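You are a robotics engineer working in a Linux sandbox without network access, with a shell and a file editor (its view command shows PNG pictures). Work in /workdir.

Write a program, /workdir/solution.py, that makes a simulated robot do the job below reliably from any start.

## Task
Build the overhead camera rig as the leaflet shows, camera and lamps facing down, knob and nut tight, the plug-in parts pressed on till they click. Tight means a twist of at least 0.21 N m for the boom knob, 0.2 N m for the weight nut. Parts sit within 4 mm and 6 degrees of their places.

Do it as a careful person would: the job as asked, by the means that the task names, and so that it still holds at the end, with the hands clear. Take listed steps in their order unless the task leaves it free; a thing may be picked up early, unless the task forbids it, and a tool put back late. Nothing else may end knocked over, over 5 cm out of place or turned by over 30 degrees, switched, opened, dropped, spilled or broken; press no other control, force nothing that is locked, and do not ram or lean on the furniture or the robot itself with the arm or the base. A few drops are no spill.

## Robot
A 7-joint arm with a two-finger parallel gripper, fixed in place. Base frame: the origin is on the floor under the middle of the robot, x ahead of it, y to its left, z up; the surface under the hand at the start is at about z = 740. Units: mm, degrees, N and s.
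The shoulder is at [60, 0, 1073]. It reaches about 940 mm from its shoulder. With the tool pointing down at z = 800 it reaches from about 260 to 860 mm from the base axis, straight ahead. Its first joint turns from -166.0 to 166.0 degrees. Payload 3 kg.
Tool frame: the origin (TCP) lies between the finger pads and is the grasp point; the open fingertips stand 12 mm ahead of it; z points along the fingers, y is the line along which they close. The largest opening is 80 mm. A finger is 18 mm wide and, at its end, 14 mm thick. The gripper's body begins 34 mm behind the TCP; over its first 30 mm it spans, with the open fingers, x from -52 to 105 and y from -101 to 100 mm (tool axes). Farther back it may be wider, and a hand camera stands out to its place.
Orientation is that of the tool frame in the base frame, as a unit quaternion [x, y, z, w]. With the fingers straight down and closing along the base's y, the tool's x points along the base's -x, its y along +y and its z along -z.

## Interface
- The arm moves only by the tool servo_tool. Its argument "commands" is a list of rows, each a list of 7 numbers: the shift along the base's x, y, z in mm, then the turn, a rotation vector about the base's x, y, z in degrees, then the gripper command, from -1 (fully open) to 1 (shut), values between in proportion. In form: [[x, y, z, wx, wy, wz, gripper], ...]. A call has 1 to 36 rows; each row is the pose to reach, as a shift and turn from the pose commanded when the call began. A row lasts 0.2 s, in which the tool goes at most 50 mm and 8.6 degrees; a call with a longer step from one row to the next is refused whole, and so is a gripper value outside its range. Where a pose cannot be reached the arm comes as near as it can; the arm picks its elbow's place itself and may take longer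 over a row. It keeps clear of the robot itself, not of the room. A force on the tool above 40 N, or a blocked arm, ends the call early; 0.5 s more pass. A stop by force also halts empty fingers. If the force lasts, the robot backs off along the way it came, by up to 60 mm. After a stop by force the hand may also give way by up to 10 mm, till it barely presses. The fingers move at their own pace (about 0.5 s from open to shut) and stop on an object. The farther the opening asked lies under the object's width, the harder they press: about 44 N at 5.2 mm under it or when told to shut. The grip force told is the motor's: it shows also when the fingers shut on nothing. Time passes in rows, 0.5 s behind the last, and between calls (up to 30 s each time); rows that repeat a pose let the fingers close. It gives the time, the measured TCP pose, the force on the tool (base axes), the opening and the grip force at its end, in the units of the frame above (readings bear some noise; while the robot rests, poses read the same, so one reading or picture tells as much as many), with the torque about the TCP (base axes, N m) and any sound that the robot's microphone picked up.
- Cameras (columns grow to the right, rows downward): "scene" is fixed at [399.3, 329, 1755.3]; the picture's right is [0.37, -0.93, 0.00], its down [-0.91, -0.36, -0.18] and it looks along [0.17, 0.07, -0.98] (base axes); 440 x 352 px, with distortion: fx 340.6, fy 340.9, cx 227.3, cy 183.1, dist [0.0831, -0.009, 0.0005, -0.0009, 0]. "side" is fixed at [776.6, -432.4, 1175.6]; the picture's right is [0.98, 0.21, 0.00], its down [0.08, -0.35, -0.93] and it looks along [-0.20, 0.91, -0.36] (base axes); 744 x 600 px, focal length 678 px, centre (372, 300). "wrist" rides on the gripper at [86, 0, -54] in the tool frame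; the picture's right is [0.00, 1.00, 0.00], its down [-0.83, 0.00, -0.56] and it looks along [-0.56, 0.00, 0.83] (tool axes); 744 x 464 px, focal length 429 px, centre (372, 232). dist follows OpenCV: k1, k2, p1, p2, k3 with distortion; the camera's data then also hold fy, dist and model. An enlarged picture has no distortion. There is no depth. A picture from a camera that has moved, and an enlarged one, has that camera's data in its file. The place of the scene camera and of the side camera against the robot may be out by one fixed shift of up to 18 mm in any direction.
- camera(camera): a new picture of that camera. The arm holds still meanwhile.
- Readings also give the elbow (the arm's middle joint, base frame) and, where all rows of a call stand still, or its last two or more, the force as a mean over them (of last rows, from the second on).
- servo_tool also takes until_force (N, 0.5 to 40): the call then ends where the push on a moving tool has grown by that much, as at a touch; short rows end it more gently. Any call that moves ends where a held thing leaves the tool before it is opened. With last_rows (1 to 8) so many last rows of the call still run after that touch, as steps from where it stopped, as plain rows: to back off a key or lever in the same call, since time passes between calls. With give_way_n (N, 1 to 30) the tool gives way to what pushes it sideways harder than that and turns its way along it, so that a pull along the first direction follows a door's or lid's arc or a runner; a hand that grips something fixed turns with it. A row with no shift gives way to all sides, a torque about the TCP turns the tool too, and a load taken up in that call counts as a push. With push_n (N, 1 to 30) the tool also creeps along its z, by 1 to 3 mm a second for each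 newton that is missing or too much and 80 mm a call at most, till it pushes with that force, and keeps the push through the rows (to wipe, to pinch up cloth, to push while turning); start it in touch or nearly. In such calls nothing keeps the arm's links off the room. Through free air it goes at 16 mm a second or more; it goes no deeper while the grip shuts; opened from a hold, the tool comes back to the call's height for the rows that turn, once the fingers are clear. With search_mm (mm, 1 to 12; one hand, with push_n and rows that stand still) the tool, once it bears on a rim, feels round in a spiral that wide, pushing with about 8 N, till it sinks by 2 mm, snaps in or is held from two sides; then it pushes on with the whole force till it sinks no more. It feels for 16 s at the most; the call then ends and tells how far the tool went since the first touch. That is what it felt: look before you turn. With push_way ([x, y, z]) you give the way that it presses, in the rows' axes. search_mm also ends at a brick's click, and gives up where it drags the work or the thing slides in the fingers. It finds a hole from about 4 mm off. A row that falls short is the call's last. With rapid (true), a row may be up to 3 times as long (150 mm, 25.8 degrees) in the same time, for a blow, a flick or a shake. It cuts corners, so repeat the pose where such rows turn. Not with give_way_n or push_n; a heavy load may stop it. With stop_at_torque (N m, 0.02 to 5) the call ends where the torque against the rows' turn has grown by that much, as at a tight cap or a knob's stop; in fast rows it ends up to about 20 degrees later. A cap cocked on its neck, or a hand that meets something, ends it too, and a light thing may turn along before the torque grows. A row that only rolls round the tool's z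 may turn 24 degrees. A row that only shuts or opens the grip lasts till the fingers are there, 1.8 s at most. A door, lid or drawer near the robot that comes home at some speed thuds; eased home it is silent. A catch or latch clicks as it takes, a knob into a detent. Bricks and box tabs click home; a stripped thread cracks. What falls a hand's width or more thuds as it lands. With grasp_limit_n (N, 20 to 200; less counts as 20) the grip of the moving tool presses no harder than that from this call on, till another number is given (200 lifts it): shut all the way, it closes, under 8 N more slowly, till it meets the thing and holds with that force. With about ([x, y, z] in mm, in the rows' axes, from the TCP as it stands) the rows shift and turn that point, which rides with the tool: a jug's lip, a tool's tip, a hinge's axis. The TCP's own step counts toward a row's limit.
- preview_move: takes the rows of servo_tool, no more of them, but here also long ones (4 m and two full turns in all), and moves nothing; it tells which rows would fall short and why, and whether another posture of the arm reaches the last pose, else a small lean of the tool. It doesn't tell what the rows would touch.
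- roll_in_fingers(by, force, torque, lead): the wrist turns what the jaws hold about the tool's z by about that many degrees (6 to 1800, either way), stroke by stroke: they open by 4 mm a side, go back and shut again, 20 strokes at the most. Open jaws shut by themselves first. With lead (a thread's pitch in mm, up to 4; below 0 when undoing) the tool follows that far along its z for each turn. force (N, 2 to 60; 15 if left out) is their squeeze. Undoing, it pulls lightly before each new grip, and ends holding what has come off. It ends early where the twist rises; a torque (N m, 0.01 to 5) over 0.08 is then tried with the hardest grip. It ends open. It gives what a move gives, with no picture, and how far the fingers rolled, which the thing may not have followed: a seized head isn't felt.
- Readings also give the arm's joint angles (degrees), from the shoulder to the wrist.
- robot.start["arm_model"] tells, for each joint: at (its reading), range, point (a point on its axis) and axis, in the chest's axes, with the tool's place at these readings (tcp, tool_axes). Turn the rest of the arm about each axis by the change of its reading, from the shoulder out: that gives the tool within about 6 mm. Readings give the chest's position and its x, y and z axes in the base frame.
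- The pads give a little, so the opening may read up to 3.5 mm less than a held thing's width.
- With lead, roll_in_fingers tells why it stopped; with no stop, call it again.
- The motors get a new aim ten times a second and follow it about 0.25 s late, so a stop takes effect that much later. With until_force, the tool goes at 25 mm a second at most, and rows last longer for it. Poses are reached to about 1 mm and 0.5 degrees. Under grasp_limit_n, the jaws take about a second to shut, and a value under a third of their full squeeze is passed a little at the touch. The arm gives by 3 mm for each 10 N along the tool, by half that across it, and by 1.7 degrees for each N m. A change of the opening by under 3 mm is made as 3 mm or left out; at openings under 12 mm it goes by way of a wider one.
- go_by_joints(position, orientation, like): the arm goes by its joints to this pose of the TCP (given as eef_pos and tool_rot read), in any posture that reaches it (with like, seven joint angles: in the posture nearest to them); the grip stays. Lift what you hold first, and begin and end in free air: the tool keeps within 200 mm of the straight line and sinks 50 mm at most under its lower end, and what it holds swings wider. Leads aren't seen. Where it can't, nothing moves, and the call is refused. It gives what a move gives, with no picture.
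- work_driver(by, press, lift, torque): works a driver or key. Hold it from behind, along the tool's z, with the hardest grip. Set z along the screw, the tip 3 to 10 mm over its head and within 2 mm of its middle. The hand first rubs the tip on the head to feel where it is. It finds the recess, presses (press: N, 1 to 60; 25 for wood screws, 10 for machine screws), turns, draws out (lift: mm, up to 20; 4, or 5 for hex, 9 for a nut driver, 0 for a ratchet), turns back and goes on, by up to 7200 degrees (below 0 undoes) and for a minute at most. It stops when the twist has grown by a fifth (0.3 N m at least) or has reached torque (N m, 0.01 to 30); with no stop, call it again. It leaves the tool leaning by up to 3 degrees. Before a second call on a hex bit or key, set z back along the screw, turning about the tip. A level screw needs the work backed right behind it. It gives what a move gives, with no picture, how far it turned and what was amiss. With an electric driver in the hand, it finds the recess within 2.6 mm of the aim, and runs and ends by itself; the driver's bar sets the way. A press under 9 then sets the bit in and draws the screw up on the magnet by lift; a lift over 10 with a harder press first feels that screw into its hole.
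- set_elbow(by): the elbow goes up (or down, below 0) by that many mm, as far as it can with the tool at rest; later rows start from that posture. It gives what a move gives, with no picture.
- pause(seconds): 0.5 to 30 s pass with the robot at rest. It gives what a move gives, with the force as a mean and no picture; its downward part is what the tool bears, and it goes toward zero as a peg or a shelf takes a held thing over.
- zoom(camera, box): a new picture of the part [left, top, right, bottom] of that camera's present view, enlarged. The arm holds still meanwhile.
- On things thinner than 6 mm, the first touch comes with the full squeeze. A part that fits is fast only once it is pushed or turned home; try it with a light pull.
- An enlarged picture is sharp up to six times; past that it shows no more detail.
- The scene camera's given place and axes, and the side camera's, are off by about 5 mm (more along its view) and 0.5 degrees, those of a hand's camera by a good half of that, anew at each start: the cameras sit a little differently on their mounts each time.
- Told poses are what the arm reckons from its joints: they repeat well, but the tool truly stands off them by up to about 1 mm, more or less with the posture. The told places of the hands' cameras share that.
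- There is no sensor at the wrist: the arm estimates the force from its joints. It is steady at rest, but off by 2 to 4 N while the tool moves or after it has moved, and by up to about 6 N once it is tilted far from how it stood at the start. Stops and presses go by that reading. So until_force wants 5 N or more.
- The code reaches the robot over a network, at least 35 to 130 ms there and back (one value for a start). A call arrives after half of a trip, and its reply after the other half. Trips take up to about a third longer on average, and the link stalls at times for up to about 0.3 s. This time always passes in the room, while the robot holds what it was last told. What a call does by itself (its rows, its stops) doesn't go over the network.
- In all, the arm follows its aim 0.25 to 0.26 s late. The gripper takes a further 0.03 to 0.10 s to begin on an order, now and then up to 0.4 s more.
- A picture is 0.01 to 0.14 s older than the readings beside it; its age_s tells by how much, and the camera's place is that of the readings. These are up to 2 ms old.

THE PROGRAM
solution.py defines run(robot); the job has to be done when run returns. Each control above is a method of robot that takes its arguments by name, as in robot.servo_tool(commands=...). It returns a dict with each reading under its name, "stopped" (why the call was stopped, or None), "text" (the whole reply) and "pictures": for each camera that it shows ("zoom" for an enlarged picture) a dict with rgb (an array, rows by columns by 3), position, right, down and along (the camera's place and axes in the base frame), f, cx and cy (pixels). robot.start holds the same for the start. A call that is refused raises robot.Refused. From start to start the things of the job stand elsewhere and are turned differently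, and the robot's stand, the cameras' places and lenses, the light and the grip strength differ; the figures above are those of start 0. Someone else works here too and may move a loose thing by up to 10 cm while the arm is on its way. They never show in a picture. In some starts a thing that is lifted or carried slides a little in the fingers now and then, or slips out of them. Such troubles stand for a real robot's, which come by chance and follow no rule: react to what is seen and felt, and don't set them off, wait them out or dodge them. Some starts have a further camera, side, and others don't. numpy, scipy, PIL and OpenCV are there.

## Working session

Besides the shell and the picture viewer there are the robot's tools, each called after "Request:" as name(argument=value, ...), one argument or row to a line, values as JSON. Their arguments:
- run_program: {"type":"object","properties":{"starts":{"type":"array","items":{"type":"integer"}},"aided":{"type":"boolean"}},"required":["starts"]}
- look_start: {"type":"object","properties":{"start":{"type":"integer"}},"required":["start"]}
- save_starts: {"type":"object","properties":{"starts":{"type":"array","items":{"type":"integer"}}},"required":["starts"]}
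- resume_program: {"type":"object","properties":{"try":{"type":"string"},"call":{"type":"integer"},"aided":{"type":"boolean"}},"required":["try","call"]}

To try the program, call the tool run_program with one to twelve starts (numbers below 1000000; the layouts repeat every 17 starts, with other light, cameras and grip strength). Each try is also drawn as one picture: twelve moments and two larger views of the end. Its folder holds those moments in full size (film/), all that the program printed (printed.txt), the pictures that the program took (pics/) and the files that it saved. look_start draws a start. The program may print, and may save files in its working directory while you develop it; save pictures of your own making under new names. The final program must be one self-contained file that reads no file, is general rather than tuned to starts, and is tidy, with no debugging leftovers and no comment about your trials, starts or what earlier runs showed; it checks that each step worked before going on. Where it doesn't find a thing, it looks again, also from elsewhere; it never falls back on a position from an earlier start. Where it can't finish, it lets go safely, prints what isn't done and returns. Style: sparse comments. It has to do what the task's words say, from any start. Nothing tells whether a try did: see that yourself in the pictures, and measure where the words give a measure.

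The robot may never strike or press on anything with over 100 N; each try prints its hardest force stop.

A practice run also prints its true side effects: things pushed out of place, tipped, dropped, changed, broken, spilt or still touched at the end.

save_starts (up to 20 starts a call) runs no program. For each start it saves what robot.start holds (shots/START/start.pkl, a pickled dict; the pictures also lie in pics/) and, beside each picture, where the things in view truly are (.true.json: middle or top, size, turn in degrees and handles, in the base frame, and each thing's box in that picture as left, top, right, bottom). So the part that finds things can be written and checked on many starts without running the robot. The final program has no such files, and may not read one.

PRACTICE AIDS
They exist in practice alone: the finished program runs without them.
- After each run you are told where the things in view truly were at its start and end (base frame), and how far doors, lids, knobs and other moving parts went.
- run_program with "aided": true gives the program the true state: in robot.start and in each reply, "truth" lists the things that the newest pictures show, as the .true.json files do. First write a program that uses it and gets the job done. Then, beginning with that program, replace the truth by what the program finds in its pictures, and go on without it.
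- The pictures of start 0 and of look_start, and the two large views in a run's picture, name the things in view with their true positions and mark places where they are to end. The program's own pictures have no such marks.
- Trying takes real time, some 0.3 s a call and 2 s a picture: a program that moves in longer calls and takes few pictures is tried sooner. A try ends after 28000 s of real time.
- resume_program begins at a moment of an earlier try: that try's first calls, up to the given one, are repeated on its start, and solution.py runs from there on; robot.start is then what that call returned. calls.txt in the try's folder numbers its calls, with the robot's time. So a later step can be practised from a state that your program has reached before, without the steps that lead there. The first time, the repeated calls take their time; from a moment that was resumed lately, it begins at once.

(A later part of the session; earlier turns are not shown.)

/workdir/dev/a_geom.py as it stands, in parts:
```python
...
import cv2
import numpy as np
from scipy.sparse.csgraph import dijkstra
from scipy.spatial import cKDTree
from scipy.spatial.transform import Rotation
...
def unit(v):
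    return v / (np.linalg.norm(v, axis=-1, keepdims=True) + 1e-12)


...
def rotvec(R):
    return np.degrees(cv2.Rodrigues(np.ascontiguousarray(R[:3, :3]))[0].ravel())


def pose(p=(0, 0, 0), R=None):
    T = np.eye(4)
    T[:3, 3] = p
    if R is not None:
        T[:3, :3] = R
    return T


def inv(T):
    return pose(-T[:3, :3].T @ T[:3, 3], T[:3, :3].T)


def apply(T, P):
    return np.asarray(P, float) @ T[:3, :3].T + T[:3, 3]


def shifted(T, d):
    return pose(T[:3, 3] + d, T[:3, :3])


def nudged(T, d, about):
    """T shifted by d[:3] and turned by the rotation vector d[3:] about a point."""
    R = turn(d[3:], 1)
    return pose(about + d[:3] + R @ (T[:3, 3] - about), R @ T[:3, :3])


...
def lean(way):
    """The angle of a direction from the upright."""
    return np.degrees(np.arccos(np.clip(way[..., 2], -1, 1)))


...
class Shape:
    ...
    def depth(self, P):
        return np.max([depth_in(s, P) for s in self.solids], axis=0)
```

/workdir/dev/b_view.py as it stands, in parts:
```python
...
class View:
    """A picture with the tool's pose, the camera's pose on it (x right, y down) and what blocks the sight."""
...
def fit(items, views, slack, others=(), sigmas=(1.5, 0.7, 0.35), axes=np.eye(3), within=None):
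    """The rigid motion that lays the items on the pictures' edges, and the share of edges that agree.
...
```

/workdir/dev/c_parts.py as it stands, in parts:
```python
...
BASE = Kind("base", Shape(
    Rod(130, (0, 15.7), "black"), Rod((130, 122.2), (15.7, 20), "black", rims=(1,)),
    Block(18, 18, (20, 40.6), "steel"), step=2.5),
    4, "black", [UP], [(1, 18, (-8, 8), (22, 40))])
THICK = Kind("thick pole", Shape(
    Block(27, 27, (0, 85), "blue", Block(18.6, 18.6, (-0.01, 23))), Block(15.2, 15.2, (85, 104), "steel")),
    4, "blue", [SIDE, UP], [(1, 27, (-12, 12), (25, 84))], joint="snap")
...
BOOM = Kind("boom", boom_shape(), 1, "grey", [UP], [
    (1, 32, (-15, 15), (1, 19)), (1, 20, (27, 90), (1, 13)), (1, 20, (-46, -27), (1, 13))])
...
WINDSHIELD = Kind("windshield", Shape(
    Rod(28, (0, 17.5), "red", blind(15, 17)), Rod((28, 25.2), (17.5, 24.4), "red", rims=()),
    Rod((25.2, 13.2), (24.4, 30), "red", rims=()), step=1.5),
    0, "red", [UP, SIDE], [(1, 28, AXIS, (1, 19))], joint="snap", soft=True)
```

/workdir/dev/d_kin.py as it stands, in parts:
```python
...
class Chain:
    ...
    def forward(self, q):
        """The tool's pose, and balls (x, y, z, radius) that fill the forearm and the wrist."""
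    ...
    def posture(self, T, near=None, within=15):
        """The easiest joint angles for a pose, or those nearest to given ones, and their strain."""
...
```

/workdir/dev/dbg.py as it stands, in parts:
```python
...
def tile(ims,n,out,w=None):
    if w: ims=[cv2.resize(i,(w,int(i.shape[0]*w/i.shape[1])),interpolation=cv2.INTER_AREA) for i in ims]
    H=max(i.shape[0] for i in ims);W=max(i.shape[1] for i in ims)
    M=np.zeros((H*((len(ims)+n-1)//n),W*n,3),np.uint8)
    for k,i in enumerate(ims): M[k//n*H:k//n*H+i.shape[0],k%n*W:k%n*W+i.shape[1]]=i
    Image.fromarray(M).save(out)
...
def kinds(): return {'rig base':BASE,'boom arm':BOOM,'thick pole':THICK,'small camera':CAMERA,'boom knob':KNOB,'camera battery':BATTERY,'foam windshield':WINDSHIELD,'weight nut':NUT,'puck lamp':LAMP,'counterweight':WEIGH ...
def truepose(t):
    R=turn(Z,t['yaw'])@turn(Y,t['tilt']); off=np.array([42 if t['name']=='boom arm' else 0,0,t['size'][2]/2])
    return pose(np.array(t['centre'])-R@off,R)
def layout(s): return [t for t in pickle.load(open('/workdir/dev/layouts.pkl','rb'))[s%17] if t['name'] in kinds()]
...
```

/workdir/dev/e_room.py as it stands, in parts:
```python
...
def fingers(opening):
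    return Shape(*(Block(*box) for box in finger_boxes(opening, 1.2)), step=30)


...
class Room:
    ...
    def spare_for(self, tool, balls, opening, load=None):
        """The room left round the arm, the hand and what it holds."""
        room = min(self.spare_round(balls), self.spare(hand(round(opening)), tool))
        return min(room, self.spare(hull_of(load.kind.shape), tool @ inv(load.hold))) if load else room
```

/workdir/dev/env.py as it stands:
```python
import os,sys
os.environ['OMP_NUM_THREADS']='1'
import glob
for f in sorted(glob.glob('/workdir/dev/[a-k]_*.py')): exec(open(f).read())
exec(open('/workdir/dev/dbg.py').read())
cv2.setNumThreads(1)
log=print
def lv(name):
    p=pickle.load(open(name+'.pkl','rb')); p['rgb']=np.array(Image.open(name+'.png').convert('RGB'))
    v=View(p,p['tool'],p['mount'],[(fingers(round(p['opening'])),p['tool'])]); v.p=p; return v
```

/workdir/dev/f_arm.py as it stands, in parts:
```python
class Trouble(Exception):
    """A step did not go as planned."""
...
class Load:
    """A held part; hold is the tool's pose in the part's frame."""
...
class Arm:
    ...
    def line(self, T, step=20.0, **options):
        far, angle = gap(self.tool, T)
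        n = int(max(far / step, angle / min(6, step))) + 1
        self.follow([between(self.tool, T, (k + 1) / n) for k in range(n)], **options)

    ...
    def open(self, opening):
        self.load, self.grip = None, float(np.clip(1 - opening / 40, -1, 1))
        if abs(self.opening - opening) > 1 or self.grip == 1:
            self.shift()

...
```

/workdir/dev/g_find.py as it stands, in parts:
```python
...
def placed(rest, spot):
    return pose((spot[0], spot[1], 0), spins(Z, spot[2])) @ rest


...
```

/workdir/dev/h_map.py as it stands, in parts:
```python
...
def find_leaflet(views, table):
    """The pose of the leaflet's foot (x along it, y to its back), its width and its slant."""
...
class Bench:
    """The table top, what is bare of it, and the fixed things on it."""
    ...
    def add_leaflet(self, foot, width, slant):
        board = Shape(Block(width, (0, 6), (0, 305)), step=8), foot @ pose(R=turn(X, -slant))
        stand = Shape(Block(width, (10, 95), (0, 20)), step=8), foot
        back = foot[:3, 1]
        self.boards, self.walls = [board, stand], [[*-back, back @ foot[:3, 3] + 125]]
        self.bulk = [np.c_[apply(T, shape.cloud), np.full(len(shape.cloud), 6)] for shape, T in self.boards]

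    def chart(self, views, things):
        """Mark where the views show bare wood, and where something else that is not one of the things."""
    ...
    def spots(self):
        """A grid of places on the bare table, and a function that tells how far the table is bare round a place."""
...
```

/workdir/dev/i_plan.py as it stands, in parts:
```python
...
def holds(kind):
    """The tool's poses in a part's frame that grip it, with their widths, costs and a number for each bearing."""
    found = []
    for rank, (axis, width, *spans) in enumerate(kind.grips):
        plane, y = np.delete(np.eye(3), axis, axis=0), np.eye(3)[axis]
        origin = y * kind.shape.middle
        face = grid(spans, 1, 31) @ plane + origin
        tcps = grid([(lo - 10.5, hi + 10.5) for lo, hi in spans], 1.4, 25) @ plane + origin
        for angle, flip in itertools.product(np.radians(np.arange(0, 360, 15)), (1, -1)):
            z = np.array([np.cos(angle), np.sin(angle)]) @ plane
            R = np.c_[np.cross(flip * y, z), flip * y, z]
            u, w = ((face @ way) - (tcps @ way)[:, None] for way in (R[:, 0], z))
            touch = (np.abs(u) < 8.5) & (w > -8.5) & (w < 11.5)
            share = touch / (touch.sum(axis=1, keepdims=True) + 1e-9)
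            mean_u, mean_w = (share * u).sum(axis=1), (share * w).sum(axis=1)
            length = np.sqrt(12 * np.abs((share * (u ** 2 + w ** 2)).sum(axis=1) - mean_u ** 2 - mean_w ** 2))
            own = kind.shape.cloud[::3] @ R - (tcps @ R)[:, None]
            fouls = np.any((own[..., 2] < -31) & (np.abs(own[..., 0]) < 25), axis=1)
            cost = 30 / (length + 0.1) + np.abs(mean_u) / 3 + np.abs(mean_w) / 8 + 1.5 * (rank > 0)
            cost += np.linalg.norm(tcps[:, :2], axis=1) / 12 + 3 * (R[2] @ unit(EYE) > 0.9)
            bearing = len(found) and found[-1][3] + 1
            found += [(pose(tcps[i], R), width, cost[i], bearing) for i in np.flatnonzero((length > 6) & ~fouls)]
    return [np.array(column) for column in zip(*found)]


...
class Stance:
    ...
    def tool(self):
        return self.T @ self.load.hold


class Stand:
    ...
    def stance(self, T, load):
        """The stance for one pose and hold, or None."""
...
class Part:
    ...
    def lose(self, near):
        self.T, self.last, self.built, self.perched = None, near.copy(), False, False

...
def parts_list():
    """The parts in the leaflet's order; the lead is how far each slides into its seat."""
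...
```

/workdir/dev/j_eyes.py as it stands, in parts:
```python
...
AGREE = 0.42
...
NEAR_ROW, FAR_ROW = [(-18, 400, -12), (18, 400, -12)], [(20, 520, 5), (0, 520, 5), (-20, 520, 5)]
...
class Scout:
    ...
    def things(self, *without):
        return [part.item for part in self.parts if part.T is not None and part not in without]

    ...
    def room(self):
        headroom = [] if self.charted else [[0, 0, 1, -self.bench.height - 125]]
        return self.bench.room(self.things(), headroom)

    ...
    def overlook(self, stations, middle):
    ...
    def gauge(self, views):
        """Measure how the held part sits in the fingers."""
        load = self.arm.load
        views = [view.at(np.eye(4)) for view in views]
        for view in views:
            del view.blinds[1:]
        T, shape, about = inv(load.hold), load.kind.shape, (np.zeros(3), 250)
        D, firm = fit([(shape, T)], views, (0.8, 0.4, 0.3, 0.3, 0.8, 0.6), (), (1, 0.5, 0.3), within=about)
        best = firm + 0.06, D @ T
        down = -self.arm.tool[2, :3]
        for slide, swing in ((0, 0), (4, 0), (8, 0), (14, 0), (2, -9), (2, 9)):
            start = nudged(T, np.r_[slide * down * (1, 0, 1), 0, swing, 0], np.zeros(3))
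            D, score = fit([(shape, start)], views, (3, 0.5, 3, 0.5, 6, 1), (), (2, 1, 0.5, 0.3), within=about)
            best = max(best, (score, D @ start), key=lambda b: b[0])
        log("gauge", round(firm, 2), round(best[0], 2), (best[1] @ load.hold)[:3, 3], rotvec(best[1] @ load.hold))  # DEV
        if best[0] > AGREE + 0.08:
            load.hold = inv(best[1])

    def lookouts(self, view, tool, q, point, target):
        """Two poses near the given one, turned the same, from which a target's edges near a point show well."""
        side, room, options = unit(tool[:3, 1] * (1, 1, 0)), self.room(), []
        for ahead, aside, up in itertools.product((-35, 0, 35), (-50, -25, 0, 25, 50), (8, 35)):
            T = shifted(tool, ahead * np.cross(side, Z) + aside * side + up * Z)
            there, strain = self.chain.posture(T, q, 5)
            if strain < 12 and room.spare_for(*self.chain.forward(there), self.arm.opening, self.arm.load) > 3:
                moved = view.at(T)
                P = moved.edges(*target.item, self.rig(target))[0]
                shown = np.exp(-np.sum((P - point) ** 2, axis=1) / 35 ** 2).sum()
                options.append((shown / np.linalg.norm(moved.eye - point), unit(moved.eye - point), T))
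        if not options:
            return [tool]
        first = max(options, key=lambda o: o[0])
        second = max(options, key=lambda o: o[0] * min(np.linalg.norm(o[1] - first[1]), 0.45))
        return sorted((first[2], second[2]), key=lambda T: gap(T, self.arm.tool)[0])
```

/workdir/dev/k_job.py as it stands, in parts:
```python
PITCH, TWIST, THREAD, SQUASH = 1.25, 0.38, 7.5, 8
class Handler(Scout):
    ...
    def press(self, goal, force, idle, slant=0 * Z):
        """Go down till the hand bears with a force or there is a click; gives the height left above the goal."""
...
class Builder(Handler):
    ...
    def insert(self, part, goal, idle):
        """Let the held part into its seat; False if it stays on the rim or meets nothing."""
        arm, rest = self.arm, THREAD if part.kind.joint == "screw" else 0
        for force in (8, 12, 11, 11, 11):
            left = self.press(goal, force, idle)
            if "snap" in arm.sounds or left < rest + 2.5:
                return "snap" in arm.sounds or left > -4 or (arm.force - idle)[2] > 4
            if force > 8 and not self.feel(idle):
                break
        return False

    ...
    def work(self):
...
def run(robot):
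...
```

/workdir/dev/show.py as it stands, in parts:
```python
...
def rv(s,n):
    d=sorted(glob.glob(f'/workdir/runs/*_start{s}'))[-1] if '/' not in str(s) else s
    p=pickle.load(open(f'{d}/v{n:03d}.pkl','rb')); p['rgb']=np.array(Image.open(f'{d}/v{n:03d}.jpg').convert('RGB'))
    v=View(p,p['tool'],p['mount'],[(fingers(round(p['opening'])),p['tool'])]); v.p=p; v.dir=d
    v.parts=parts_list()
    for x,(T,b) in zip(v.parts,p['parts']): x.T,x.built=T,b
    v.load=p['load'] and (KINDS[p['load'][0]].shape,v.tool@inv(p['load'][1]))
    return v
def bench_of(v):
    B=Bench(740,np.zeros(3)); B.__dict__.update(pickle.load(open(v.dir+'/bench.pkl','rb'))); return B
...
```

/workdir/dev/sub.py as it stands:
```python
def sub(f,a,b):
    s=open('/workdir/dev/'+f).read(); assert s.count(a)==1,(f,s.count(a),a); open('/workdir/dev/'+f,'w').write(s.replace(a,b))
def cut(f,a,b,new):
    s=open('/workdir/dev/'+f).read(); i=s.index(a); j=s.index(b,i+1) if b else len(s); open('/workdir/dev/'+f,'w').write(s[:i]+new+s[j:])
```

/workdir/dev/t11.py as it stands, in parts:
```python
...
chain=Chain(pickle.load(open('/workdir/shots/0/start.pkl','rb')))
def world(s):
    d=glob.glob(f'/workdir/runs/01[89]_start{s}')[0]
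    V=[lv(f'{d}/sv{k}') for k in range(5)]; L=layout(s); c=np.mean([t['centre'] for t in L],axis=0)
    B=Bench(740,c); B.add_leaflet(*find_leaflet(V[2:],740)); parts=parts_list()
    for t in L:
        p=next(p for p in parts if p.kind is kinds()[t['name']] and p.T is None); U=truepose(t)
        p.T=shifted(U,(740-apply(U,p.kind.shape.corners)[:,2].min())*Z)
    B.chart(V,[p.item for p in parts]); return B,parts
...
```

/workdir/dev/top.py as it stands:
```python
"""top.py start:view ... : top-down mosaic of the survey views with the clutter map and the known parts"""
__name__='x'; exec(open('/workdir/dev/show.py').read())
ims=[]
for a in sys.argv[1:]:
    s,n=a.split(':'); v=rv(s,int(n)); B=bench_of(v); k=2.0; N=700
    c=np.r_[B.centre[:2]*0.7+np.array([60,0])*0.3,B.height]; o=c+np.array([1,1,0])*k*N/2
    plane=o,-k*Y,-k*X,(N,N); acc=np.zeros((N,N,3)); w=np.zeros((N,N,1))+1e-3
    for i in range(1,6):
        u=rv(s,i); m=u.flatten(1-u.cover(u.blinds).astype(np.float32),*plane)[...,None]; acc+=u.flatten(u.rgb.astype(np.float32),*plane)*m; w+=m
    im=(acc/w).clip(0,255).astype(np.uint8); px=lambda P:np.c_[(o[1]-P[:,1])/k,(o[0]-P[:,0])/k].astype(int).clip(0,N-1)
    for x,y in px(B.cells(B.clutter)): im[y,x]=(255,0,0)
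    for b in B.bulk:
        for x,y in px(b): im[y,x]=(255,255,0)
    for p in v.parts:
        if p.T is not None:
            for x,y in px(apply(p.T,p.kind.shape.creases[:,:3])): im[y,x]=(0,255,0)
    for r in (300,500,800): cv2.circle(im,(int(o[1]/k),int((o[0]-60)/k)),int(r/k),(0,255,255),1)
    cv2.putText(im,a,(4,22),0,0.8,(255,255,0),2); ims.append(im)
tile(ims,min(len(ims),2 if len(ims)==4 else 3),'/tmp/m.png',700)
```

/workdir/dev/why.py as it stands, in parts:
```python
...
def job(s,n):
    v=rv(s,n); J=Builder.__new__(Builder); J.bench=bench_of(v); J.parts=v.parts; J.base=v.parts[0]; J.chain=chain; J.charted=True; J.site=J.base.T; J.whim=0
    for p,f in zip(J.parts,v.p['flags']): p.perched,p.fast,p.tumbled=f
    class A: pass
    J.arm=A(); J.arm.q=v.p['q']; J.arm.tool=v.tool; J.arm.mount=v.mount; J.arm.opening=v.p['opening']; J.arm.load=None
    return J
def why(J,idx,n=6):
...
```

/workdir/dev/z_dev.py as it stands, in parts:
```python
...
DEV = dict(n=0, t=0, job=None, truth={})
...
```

```bash
cd /workdir; cat > /tmp/e.py <<'E'
exec(open('/workdir/dev/sub.py').read())
sub('a_geom.py','''def inv(T):
    return pose(-T[:3, :3].T @ T[:3, 3], T[:3, :3].T)


''','')
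sub('a_geom.py','import numpy as np\n','import numpy as np\nfrom numpy.linalg import inv\n')
sub('k_job.py','7.5, 8\n','7.5, 12\n')
sub('k_job.py','''        arm, rest = self.arm, THREAD if part.kind.joint == "screw" else 0
        for force in (8, 12, 11, 11, 11):
            left = self.press(goal, force, idle)
            if "snap" in arm.sounds or left < rest + 2.5:''','''        arm, within = self.arm, THREAD + 2.5 if part.kind.joint == "screw" else min(0.6 * part.lead, 4)
        for force in (8, 12, 11, 11, 11):
            left = self.press(goal, force, idle)
            if "snap" in arm.sounds or left < within:''')
cut('j_eyes.py','        T, shape, about = inv(load.hold)','    def lookouts','''        squash = np.diag([1, (load.width + 1) / load.kind.shape.size[1] if load.kind.soft else 1, 1, 1])
        T, shape, about = squash @ inv(load.hold), load.kind.shape, (np.zeros(3), 250)
        D, firm = fit([(shape, T)], views, (0.8, 0.4, 0.3, 0.3, 0.8, 0.6), (), (1, 0.5, 0.3), within=about)
        down = unit(-self.arm.tool[2, :3] * (1, 0, 1))
        best, axes = (firm + 0.06, D), np.c_[np.cross(Y, down), Y, down]
        for slide, swing in ((0, 0), (4, 0), (8, 0), (14, 0), (2, -9), (2, 9)):
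            start = nudged(np.eye(4), np.r_[slide * down, 0, swing, 0], np.zeros(3))
            slack = (0.5, 0.3, 2, 0.5, 1, 1) if load.kind.soft else (3, 0.5, 3, 0.5, 6, 1)
            D, score = fit([(shape, start @ T)], views, slack, (), (2, 1, 0.5, 0.3), axes, about)
            best = max(best, (score, D @ start), key=lambda b: b[0])
        log("gauge", round(firm, 2), round(best[0], 2), best[1][:3, 3], rotvec(best[1]))  # DEV
        if best[0] > AGREE + 0.08:
            load.hold = load.hold @ inv(best[1])

''')
sub('i_plan.py','cost += np.linalg.norm(tcps[:, :2], axis=1) / 12 +','cost += np.linalg.norm(tcps[:, :2], axis=1) / (1 if kind.soft else 12) +')
E
python3 /tmp/e.py; cat > /tmp/a.py <<'E'
exec(open('/workdir/dev/why.py').read())
def log(*a): print('  ',*a)
for s,n in ((85,73),(91,66),(87,67),(90,61),(100,62),(98,None)):
    if not n: continue
    J=job(s,n); v=rv(s,n); J.arm.load=Load(WINDSHIELD,v.p['load'][1].copy(),v.p['opening']); print(s,v.p['opening'])
    for ns in ([n],[n+2,n+3],[n+4]):
        V=[rv(s,k) for k in ns]; J.gauge(V)
E
python3 /tmp/a.py
```

```text
85 23.4
   gauge 0.58 0.64 [-0.2 -0.5 -0. ] [-0.  0. -0.]
   gauge 0.51 0.57 [-1.  -0.6 -0. ] [ 0.1 -1.  -0. ]
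   gauge 0.3 0.36 [0.4 0.6 0. ] [-0.  -0.2 -0. ]
91 19.3
   gauge 0.6 0.66 [-0.5  0.6 -0. ] [ 0.  -0.1 -0. ]
   gauge 0.63 0.69 [-0.6  0.6  0.2] [-0.  -0.4  0.1]
   gauge 0.35 0.41 [ 0.5 -0.5  0.1] [ 0.   0.1 -0. ]
87 17.0
   gauge 0.57 0.63 [-0.3 -0.2 -0. ] [-0.  -0.1 -0. ]
   gauge 0.73 0.79 [-1.3 -0.4 -0. ] [ 0.  -1.3 -0. ]
   gauge 0.31 0.37 [ 0.7 -0.4  0.1] [-0. -0. -0.]
90 17.4
   gauge 0.67 0.73 [ 0.  -0.8  0. ] [ 0.1 -0.5 -0.1]
   gauge 0.72 0.78 [-0.2 -0.4  0.1] [ 0.1 -0.9 -0.1]
   gauge 0.28 0.34 [0.5 0.  0.1] [ 0.  0. -0.]
100 18.9
   gauge 0.69 0.75 [-0.1 -1.1  0.2] [ 0.  -0.6 -0.1]
   gauge 0.64 0.7 [-0.2 -0.5  0.1] [ 0.1 -0.6 -0.1]
   gauge 0.34 0.4 [0.8 0.2 0.1] [-0.  0.  0.]
```

```bash
cd /workdir; cat > /tmp/a.py <<'E'
__name__='x'; exec(open('/workdir/dev/show.py').read())
ims=[]
for s,n in ((87,69),(87,70),(87,71)):
    v=rv(s,n); ims.append(cv2.resize(v.rgb[200:464,230:514],None,fx=1.5,fy=1.5))
tile(ims,3,'/tmp/m.png',400)
E
python3 /tmp/a.py
```

```text
(no output)
```

View /tmp/m.png

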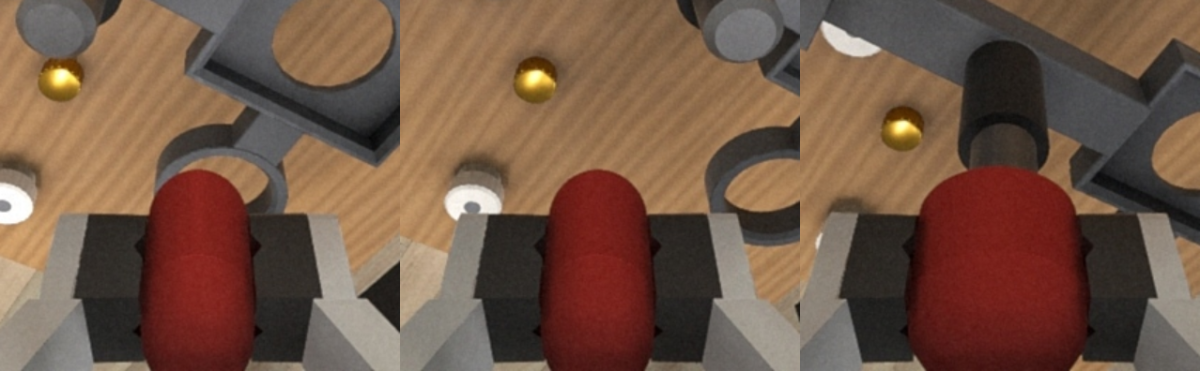

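```bash
cd /workdir; cat > /tmp/e.py <<'E'
exec(open('/workdir/dev/sub.py').read())
sub('j_eyes.py','''        squash = np.diag([1, (load.width + 1) / load.kind.shape.size[1] if load.kind.soft else 1, 1, 1])
        T, shape, about = squash @ inv(load.hold), load.kind.shape, (np.zeros(3), 250)
''','''        shape, about = load.kind.shape, (np.zeros(3), 250)
        T = np.diag([1, min((self.arm.opening + 1) / shape.size[1], 1) if load.kind.soft else 1, 1, 1]) @ inv(load.hold)
''')
E
python3 /tmp/e.py; python3 - <<'E'
import glob,pickle,numpy as np
exec(open('/workdir/dev/t11.py').read().split("if __name__")[0])
np.set_printoptions(precision=0,suppress=True,linewidth=200)
W={}
for s in range(17):
    try: B,parts=world(s)
    except Exception as e: print(s,'no',e); continue
    foot=B.boards[1][1]; W[s]=(dict(vars(B)),[p.T for p in parts])
    loc=np.array([apply(inv(foot),apply(p.T,p.kind.shape.middle))[:2] for p in parts])
    print(s,'shoulder',apply(inv(foot),chain.shoulder)[:2],'base',loc[0],'boom',loc[3],'min',loc.min(0),'max',loc.max(0), 'boomyaw',rotvec(inv(foot)@parts[3].T)[2].round())
    W[s][0]['boards']=[(b[0].solids[0].hi[0]*2,b[1]) for b in B.boards]
pickle.dump(W,open('/workdir/dev/worlds.pkl','wb'))
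E
```

```text
0 no list index out of range
1 no list index out of range
2 no list index out of range
3 no list index out of range
4 no list index out of range
5 no list index out of range
6 no list index out of range
7 no list index out of range
8 no list index out of range
9 no list index out of range
10 no list index out of range
11 no list index out of range
12 no list index out of range
13 no list index out of range
14 no list index out of range
15 no list index out of range
16 no list index out of range
```

```bash
cd /workdir; ls -d runs/01[5-9]* | tr '\n' ' '; ls runs/019_start* | head -20 | tr '\n' ' '; grep -n "def layout" -A8 dev/dbg.py; grep -n "def truepose" -A8 dev/dbg.py; du -sh runs; df -h /workdir | tail -1
```

```text
runs/015_start27 runs/016_start27 runs/017_start27 runs/018_start34 runs/018_start35 runs/018_start36 runs/018_start37 runs/018_start38 runs/018_start39 runs/019_start54 runs/019_start56 runs/019_start54: bench.pkl calls.txt film film.png log.txt pics printed.txt solution.py v001.jpg v001.pkl v002.jpg v002.pkl v003.jpg v003.pkl v004.jpg v004.pkl v005.jpg v005.pkl v006.jpg 30:def layout(s): return [t for t in pickle.load(open('/workdir/dev/layouts.pkl','rb'))[s%17] if t['name'] in kinds()]
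31-def err(kind,T,U):
32-    d=np.linalg.norm(apply(T,kind.shape.middle)-apply(U,kind.shape.middle))
33-    a=np.degrees(np.arccos(np.clip(T[:3,2]@U[:3,2],-1,1))) if not kind.symmetry else min(gap(T@S,U)[1] for S in kind.alike())
34-    return d,a
27:def truepose(t):
28-    R=turn(Z,t['yaw'])@turn(Y,t['tilt']); off=np.array([42 if t['name']=='boom arm' else 0,0,t['size'][2]/2])
29-    return pose(np.array(t['centre'])-R@off,R)
30-def layout(s): return [t for t in pickle.load(open('/workdir/dev/layouts.pkl','rb'))[s%17] if t['name'] in kinds()]
31-def err(kind,T,U):
32-    d=np.linalg.norm(apply(T,kind.shape.middle)-apply(U,kind.shape.middle))
33-    a=np.degrees(np.arccos(np.clip(T[:3,2]@U[:3,2],-1,1))) if not kind.symmetry else min(gap(T@S,U)[1] for S in kind.alike())
34-    return d,a
2.1G	runs
/dev/vda        252G  3.5G   78G   5% /
```

```bash
cd /workdir; cat > dev/mkworlds.py <<'E'
__name__='x'; exec(open('/workdir/dev/show.py').read())
np.set_printoptions(precision=0,suppress=True,linewidth=200)
W={}
for d in sorted(glob.glob('/workdir/runs/02[3-9]_start*')):
    s=int(d.split('start')[1])%17
    if s in W or not os.path.exists(d+'/v009.pkl'): continue
    V=[rv(d,k) for k in range(1,6)]; L=layout(s); B=Bench(740,bench_of(V[0]).centre); leaf=find_leaflet(V[2:],740)
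    if not leaf: continue
    B.add_leaflet(*leaf); parts=parts_list()
    for t in L:
        p=next(p for p in parts if p.kind is kinds()[t['name']] and p.T is None); U=truepose(t)
        p.T=shifted(U,(740-apply(U,p.kind.shape.corners)[:,2].min())*Z)
    B.chart(V,[p.item for p in parts]); foot=leaf[0]
    W[s]=dict(centre=B.centre,leaf=leaf,bare=B.bare,clutter=B.clutter,parts=[p.T for p in parts])
    loc=np.array([apply(inv(foot),apply(p.T,p.kind.shape.middle))[:2] for p in parts])
    print(s,'shoulder',apply(inv(foot),chain.shoulder)[:2],'base',loc[0],'boom',loc[3],'min',loc.min(0),'max',loc.max(0), 'boomyaw',rotvec(inv(foot)@parts[3].T)[2].round())
pickle.dump(W,open('/workdir/dev/worlds.pkl','wb'))
E
python3 dev/mkworlds.py
```

```text
0 shoulder [-165. -896.] base [  -5. -257.] boom [ 167. -141.] min [-322. -435.] max [268. -77.] boomyaw -5.0
1 shoulder [-162. -885.] base [ -93. -104.] boom [ 170. -126.] min [-301. -432.] max [284. -56.] boomyaw -1.0
2 shoulder [-165. -800.] base [ -28. -225.] boom [ 102. -107.] min [-318. -458.] max [254.  10.] boomyaw -1.0
3 shoulder [-227. -832.] base [  20. -266.] boom [ 174. -124.] min [-325. -439.] max [306. -88.] boomyaw -5.0
4 shoulder [-117. -805.] base [  16. -241.] boom [ 150. -102.] min [-242. -450.] max [365. -36.] boomyaw -2.0
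6 shoulder [-111. -813.] base [  48. -231.] boom [195. -88.] min [-264. -471.] max [425. -88.] boomyaw 4.0
7 shoulder [-119. -894.] base [  37. -314.] boom [ 141. -106.] min [-278. -502.] max [ 395. -106.] boomyaw -1.0
9 shoulder [-152. -923.] base [-118. -122.] boom [  97. -139.] min [-285. -465.] max [ 369. -109.] boomyaw 3.0
10 shoulder [-288. -807.] base [ -71. -217.] boom [ 101. -250.] min [-361. -348.] max [272. -34.] boomyaw -91.0
11 shoulder [ -99. -799.] base [  89. -248.] boom [191. -96.] min [-266. -454.] max [424. -71.] boomyaw 1.0
15 shoulder [  -1. -824.] base [  29. -242.] boom [ 146. -112.] min [-298. -420.] max [368. -66.] boomyaw 5.0
5 shoulder [-122. -799.] base [-97. -94.] boom [ 142. -104.] min [-340. -495.] max [371. -23.] boomyaw -0.0
13 shoulder [-271. -813.] base [ -40. -238.] boom [  88. -119.] min [-335. -442.] max [329. -54.] boomyaw -1.0
14 shoulder [-254. -806.] base [ -11. -305.] boom [  92. -129.] min [-305. -447.] max [280.  -8.] boomyaw -4.0
```

```bash
cd /workdir; ls -la dev/worlds.pkl dev/why.py dev/top.py; grep -n "SQUASH\|def feel\|def confirm_rig\|import inv" dev/[a-k]_*.py; sed -n '/def gauge/,/def lookouts/p' dev/j_eyes.py
```

```text
-rw-r--r-- 1 agent agent    1200 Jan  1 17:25 dev/top.py
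-rw-r--r-- 1 agent agent    1732 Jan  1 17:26 dev/why.py
-rw-r--r-- 1 agent agent 2906600 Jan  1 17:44 dev/worlds.pkl
dev/a_geom.py:9:from numpy.linalg import inv
dev/j_eyes.py:195:    def confirm_rig(self, views):
dev/k_job.py:3:PITCH, TWIST, THREAD, SQUASH = 1.25, 0.38, 7.5, 12
dev/k_job.py:46:        arm.open(stance.load.width - SQUASH if part.kind.soft else 0)
dev/k_job.py:48:        if arm.squeeze < 2 or abs(arm.opening + 0.5 - stance.load.width) > 4 + SQUASH * part.kind.soft:
dev/k_job.py:209:    def feel(self, idle):
    def gauge(self, views):
        """Measure how the held part sits in the fingers."""
        load = self.arm.load
        views = [view.at(np.eye(4)) for view in views]
        for view in views:
            del view.blinds[1:]
        shape, about = load.kind.shape, (np.zeros(3), 250)
        T = np.diag([1, min((self.arm.opening + 1) / shape.size[1], 1) if load.kind.soft else 1, 1, 1]) @ inv(load.hold)
        D, firm = fit([(shape, T)], views, (0.8, 0.4, 0.3, 0.3, 0.8, 0.6), (), (1, 0.5, 0.3), within=about)
        down = unit(-self.arm.tool[2, :3] * (1, 0, 1))
        best, axes = (firm + 0.06, D), np.c_[np.cross(Y, down), Y, down]
        for slide, swing in ((0, 0), (4, 0), (8, 0), (14, 0), (2, -9), (2, 9)):
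            start = nudged(np.eye(4), np.r_[slide * down, 0, swing, 0], np.zeros(3))
            slack = (0.5, 0.3, 2, 0.5, 1, 1) if load.kind.soft else (3, 0.5, 3, 0.5, 6, 1)
            D, score = fit([(shape, start @ T)], views, slack, (), (2, 1, 0.5, 0.3), axes, about)
            best = max(best, (score, D @ start), key=lambda b: b[0])
        log("gauge", round(firm, 2), round(best[0], 2), best[1][:3, 3], rotvec(best[1]))  # DEV
        if best[0] > AGREE + 0.08:
            load.hold = load.hold @ inv(best[1])

    def lookouts(self, view, tool, q, point, target):
```

```bash
cd /workdir; cat > dev/dry.py <<'E'
"""dry.py FIRST LAST [slip share]: the planner on made-up layouts, with perfect eyes and no physics"""
__name__='x'; exec(open('/workdir/dev/show.py').read())
import time,traceback
np.set_printoptions(precision=0,suppress=True,linewidth=200)
W=pickle.load(open('/workdir/dev/worlds.pkl','rb')); ST=pickle.load(open('/workdir/shots/0/start.pkl','rb')); LINES=[]; DEV={'tail':0}
def log(*a): LINES.append(' '.join(map(str,a)))
class Robot:
    start=ST
    class Refused(Exception): pass
class DryArm(Arm):
    def follow(self,poses,**o):
        for T in poses:
            q,s=self.chain.posture(T,self.q,5)
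            if q is None or s>40: raise Trouble('DRY unreachable')
            self.q,self.tool=q,T
    def shift(self,by=(0,0,0),rows=3,**o): self.follow([shifted(self.tool,by)])
    def swing(self,q,speed): self.q,self.tool=q,self.chain.forward(q)[0]
    def open(self,o): self.load=None; self.opening=o if o>20 or not self.want else self.want; self.squeeze=40; self.want=0
    def look(self): return View(dict(rgb=np.zeros((464,744,3),np.uint8),f=429,cx=372,cy=232),self.tool,self.mount,[(fingers(round(self.opening)),self.tool)])
def fits(J,part,T,room,spots):
    P=apply(T,part.kind.shape.cloud); m=apply(T,part.kind.shape.middle); r=np.linalg.norm((m-chain.shoulder)[:2])
    if not 300<r<(835 if part.kind in(BOOM,BASE,THICK) else 884) or spots(P).min()<12: return False
    for s,U in J.things(part):
        if np.linalg.norm(apply(U,s.middle)-m)<s.radius+part.kind.shape.radius+room+5:
            if s.depth(apply(inv(U),P)).max()>0 or part.kind.shape.depth(apply(inv(T)@U,s.cloud)).max()>0: return False
            if room and cKDTree(apply(U,s.cloud)[:,:2]).query(P[:,:2])[0].min()<room: return False
    return True
class Dry(Builder):
    def __init__(self,seed,slips):
        global Arm
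        super().__init__(Robot); self.arm=DryArm(Robot); self.arm.want=0; self.rng=np.random.default_rng(seed); self.seed,self.slips,self.fell=seed,slips,{}
    def survey(self):
        rng=self.rng; w=W[sorted(W)[self.seed%len(W)]]; B=self.bench=Bench(740,w['centre']); B.add_leaflet(*w['leaf']); B.bare,B.clutter=w['bare'],w['clutter']; self.inland=B.spots()[1]
        self.overlook(NEAR_ROW[:1],B.centre); self.charted=True
        for k in [0,3,1,2,*range(4,15)]:
            p=self.parts[k]; T=w['parts'][k]
            while self.seed>=len(W) and not(k in(0,3) and T is w['parts'][k] and rng.random()<.6 and fits(self,p,T,5,self.inland)):
                xy=apply(w['leaf'][0],(rng.uniform(-340,425),rng.uniform(-500,-10),0))
                T=placed(shifted(p.kind.rests[0],740*Z),(*xy[:2],rng.uniform(0,7)))
                if fits(self,p,T,18,self.inland): break
            p.T=T
    def examine(self,*a): pass
    gauge=refresh=confirm_rig=ease=find_rig=examine
    def track(self,*a): return 1
    def seat_in(self,views,part): return part.seat
    def press(self,goal,*a): self.arm.line(goal); self.arm.sounds='snap'; return 0
    def judge(self,part,views): part.T,part.perched,part.built=part.seat,True,True
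    def screw_down(self,part): part.fast=True; self.arm.line(shifted(self.arm.tool,60*Z))
    def inspect(self,part):
        if part not in self.fell: super().inspect(part)
        else: part.lose(self.arm.tool[:3,3])
    def take(self,part,stance):
        was=part.T; _open=self.arm.open
        def op(o): self.arm.want=stance.load.width if o<stance.load.width-3 else 0; _open(o)
        self.arm.open=op
        try: r=super().take(part,stance)
        finally: del self.arm.open
        rng=self.rng
        if r and part is not self.base and rng.random()<self.slips:
            while True:
                xy=self.base.T[:3,3]+rng.normal(0,90,3) if rng.random()<.5 else was[:3,3]+rng.random()*(self.base.T-was)[:3,3]+rng.normal(0,50,3)
                on=np.linalg.norm((xy-self.base.T[:3,3])[:2])<55 and part.kind is not BOOM
                T=placed(shifted(part.kind.rests[rng.integers(len(part.kind.rests))],(740.1+20*on)*Z),(*xy[:2],rng.uniform(0,7)))
                if fits(self,part,T,0,self.inland): break
            self.fell[part]=T; self.arm.load=None; self.arm.opening=0
            raise Trouble(f'DRY slip {part.kind.name} up{T[2,2]:.0f} at {apply(inv(self.base.T)@T,part.kind.shape.middle)}')
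        return r
    def lay_down(self): raise Trouble('DRY lay_down')
    def search(self,part):
        if part in self.fell: part.T,part.tumbled=self.fell.pop(part),True
        else: part.missing=True
def one(seed,slips):
    LINES.clear(); t=time.time(); J=Dry(seed,slips); end='ok'
    try: J.work()
    except Trouble as e: end=f'FAIL {e}'
    except Exception: end='CRASH '+traceback.format_exc()[-400:]
    open(f'/tmp/dry{seed}.txt','w').write('\n'.join(LINES)+'\n'); n=lambda w:sum(w in l for l in LINES)
    print(seed,f"{time.time()-t:.0f}s slip{n('DRY slip')} aside{n('aside')} shove{n('shove')} trouble{n('TROUBLE')-n('DRY slip')} noway{n('no free way')+n('no way to')}",end,flush=True); return J
if len(sys.argv)>2:
    for seed in range(int(sys.argv[1]),int(sys.argv[2])+1): one(seed,float(sys.argv[3]) if len(sys.argv)>3 else 0)
E
(timeout 500 python3 dev/dry.py 0 6 > /tmp/d1.txt 2>&1 &) ; timeout 500 python3 dev/dry.py 7 13 > /tmp/d2.txt 2>&1; cat /tmp/d1.txt /tmp/d2.txt
```

```text
0 60s slip0 aside2 shove0 trouble0 noway0 ok
1 97s slip0 aside0 shove0 trouble9 noway0 FAIL the hand can't get at the boom
2 66s slip0 aside2 shove0 trouble0 noway0 ok
3 57s slip0 aside0 shove0 trouble9 noway9 FAIL there is no way to the seat of the microphone
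4 69s slip0 aside2 shove0 trouble9 noway9 FAIL there is no way to the seat of the weight nut
5 70s slip0 aside0 shove0 trouble0 noway0 ok
6 60s slip0 aside1 shove0 trouble0 noway0 ok
7 46s slip0 aside1 shove0 trouble9 noway0 FAIL the hand can't get at the boom
8 188s slip0 aside28 shove0 trouble0 noway0 FAIL the boom knob does not get to its place
9 69s slip0 aside2 shove0 trouble9 noway0 FAIL the hand can't get at the counterweight
10 86s slip0 aside1 shove0 trouble2 noway2 ok
11 69s slip0 aside1 shove0 trouble0 noway0 ok
```

```bash
cd /workdir
pkill -f dry.py; tail -12 /tmp/dry3.txt | cut -c1-160 | head -6; echo; tail -14 /tmp/dry4.txt | cut -c1-160 | head -6; cat > /tmp/a.py <<'E'
import sys; sys.argv=['x']
exec(open('/workdir/dev/dry.py').read())
import cProfile,pstats
_fw=find_way; FAILS=[]
def find_way(chain,room,start,goal,opening,load):
    w=_fw(chain,room,start,goal,opening,load)
    if not w and len(FAILS)<3:
        FAILS.append(1); e=[chain.forward(q) for q in (start,goal)]
        print('noway',start,goal,e[0][0][:3,3],e[1][0][:3,3],[round(room.spare_for(*x,opening,load),1) for x in e],[round(lean(-x[0][:3,2])) for x in e])
    return w
cProfile.run('one(3,0)','/tmp/p'); pstats.Stats('/tmp/p').sort_stats('cumtime').print_stats(22)
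FAILS.clear(); one(4,0)
E
timeout 550 python3 /tmp/a.py | cut -c1-190 | grep -v '^$'
```

```text
grip lamp 40 40 40 [0. 0. 0.]
fetch microphone [(np.float64(5.8), 45), (np.float64(2.8), 45)] [ 8.  0. 25.]
grip microphone 20 20 40 [0. 0. 0.]
TROUBLE there is no way to the seat of the microphone [ 452. -289.  777.] 20 40
TROUBLE there is no way to the seat of the microphone [ 452. -289.  777.] 20 40
TROUBLE there is no way to the seat of the microphone [ 452. -289.  777.] 20 40

grip counterweight 40 40 40 [0. 0. 0.]
fetch counterweight [(np.float64(2.7), 0), (np.float64(0.9), 0)] [ 0.  0. 13.]
grip counterweight 40 40 40 [0. 0. 0.]
aside weight nut [ 441. -328.  740.] 1 [np.float64(4.9), np.float64(4.5)]
grip weight nut 27 27 40 [0. 0. 0.]
TROUBLE there is no free way for the arm [775. -46. 778.] 27 40
noway [-37.  26.  -6. 137. 108.  39.  24.] [ -29.   39.    0.   73.    1.  113. -178.] [ 452. -289.  777.] [ 558. -270.  989.] [np.float64(10.6), np.float64(17.1)] [45, 45]
noway [-37.  26.  -6. 137. 108.  39.  24.] [ -28.   31.    2.   83.    2.  111. -176.] [ 452. -289.  777.] [ 540. -231. 1016.] [np.float64(10.6), np.float64(5.8)] [45, 45]
noway [-37.  26.  -6. 137. 108.  39.  24.] [ -29.   39.    0.   73.    1.  113. -178.] [ 452. -289.  777.] [ 558. -270.  989.] [np.float64(10.6), np.float64(17.1)] [45, 45]
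3 73s slip0 aside0 shove0 trouble3 noway3 ok
Fri Jan  1 18:46:01 2027    /tmp/p
         38167919 function calls (38164095 primitive calls) in 73.369 seconds
   Ordered by: cumulative time
   List reduced from 478 to 22 due to restriction <22>
   ncalls  tottime  percall  cumtime  percall filename:lineno(function)
        1    0.000    0.000   73.445   73.445 {built-in method builtins.exec}
        1    0.000    0.000   73.445   73.445 <string>:1(<module>)
        1    0.000    0.000   73.445   73.445 <string>:72(one)
        1    0.000    0.000   73.442   73.442 <string>:431(work)
       69    0.046    0.001   53.781    0.779 <string>:136(transfer)
      519    0.097    0.000   49.570    0.096 <string>:118(best)
       30    0.000    0.000   42.436    1.415 <string>:368(persist)
       17    0.000    0.000   42.141    2.479 <string>:336(advance)
     3081    0.080    0.000   38.257    0.012 <string>:87(stance)
    30588    0.165    0.000   32.777    0.001 <string>:59(spare)
        1    0.000    0.000   30.715   30.715 <string>:395(choose_site)
        4    0.002    0.001   30.714    7.679 <string>:289(effort)
    11318    0.140    0.000   29.907    0.003 <string>:99(spare)
    39454   15.715    0.000   27.473    0.001 <string>:18(spare)
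       15    0.001    0.000   26.659    1.777 <string>:171(fetch)
    17095    0.069    0.000   23.787    0.001 <string>:67(spare_for)
    21763    4.153    0.000   21.419    0.001 <string>:27(solutions)
    18682    0.191    0.000   19.317    0.001 <string>:58(posture)
     9029    0.007    0.000   16.000    0.002 {built-in method builtins.all}
     9092    0.023    0.000   15.992    0.002 <string>:113(<genexpr>)
   217636    3.297    0.000   12.510    0.000 <string>:66(spins)
       17    0.001    0.000   11.863    0.698 <string>:234(put_on)
noway [ 20.  53. -22.  92. -53.  32. -63.] [-41.  45.  -0.  95.   3.  85.   2.] [775. -46. 778.] [ 444. -331.  787.] [np.float64(12.6), np.float64(28.0)] [45, 45]
noway [ 20.  53. -22.  92. -53.  32. -63.] [-23.  34.   5.  79.  17. 107.  27.] [775. -46. 778.] [ 619. -120. 1012.] [np.float64(12.6), np.float64(30.0)] [45, 45]
noway [ 20.  53. -22.  92. -53.  32. -63.] [-26.  26.  -2.  91.  14. 106.  17.] [775. -46. 778.] [ 547. -190. 1012.] [np.float64(12.6), np.float64(30.0)] [45, 45]
4 73s slip0 aside2 shove0 trouble9 noway9 FAIL there is no way to the seat of the weight nut
```

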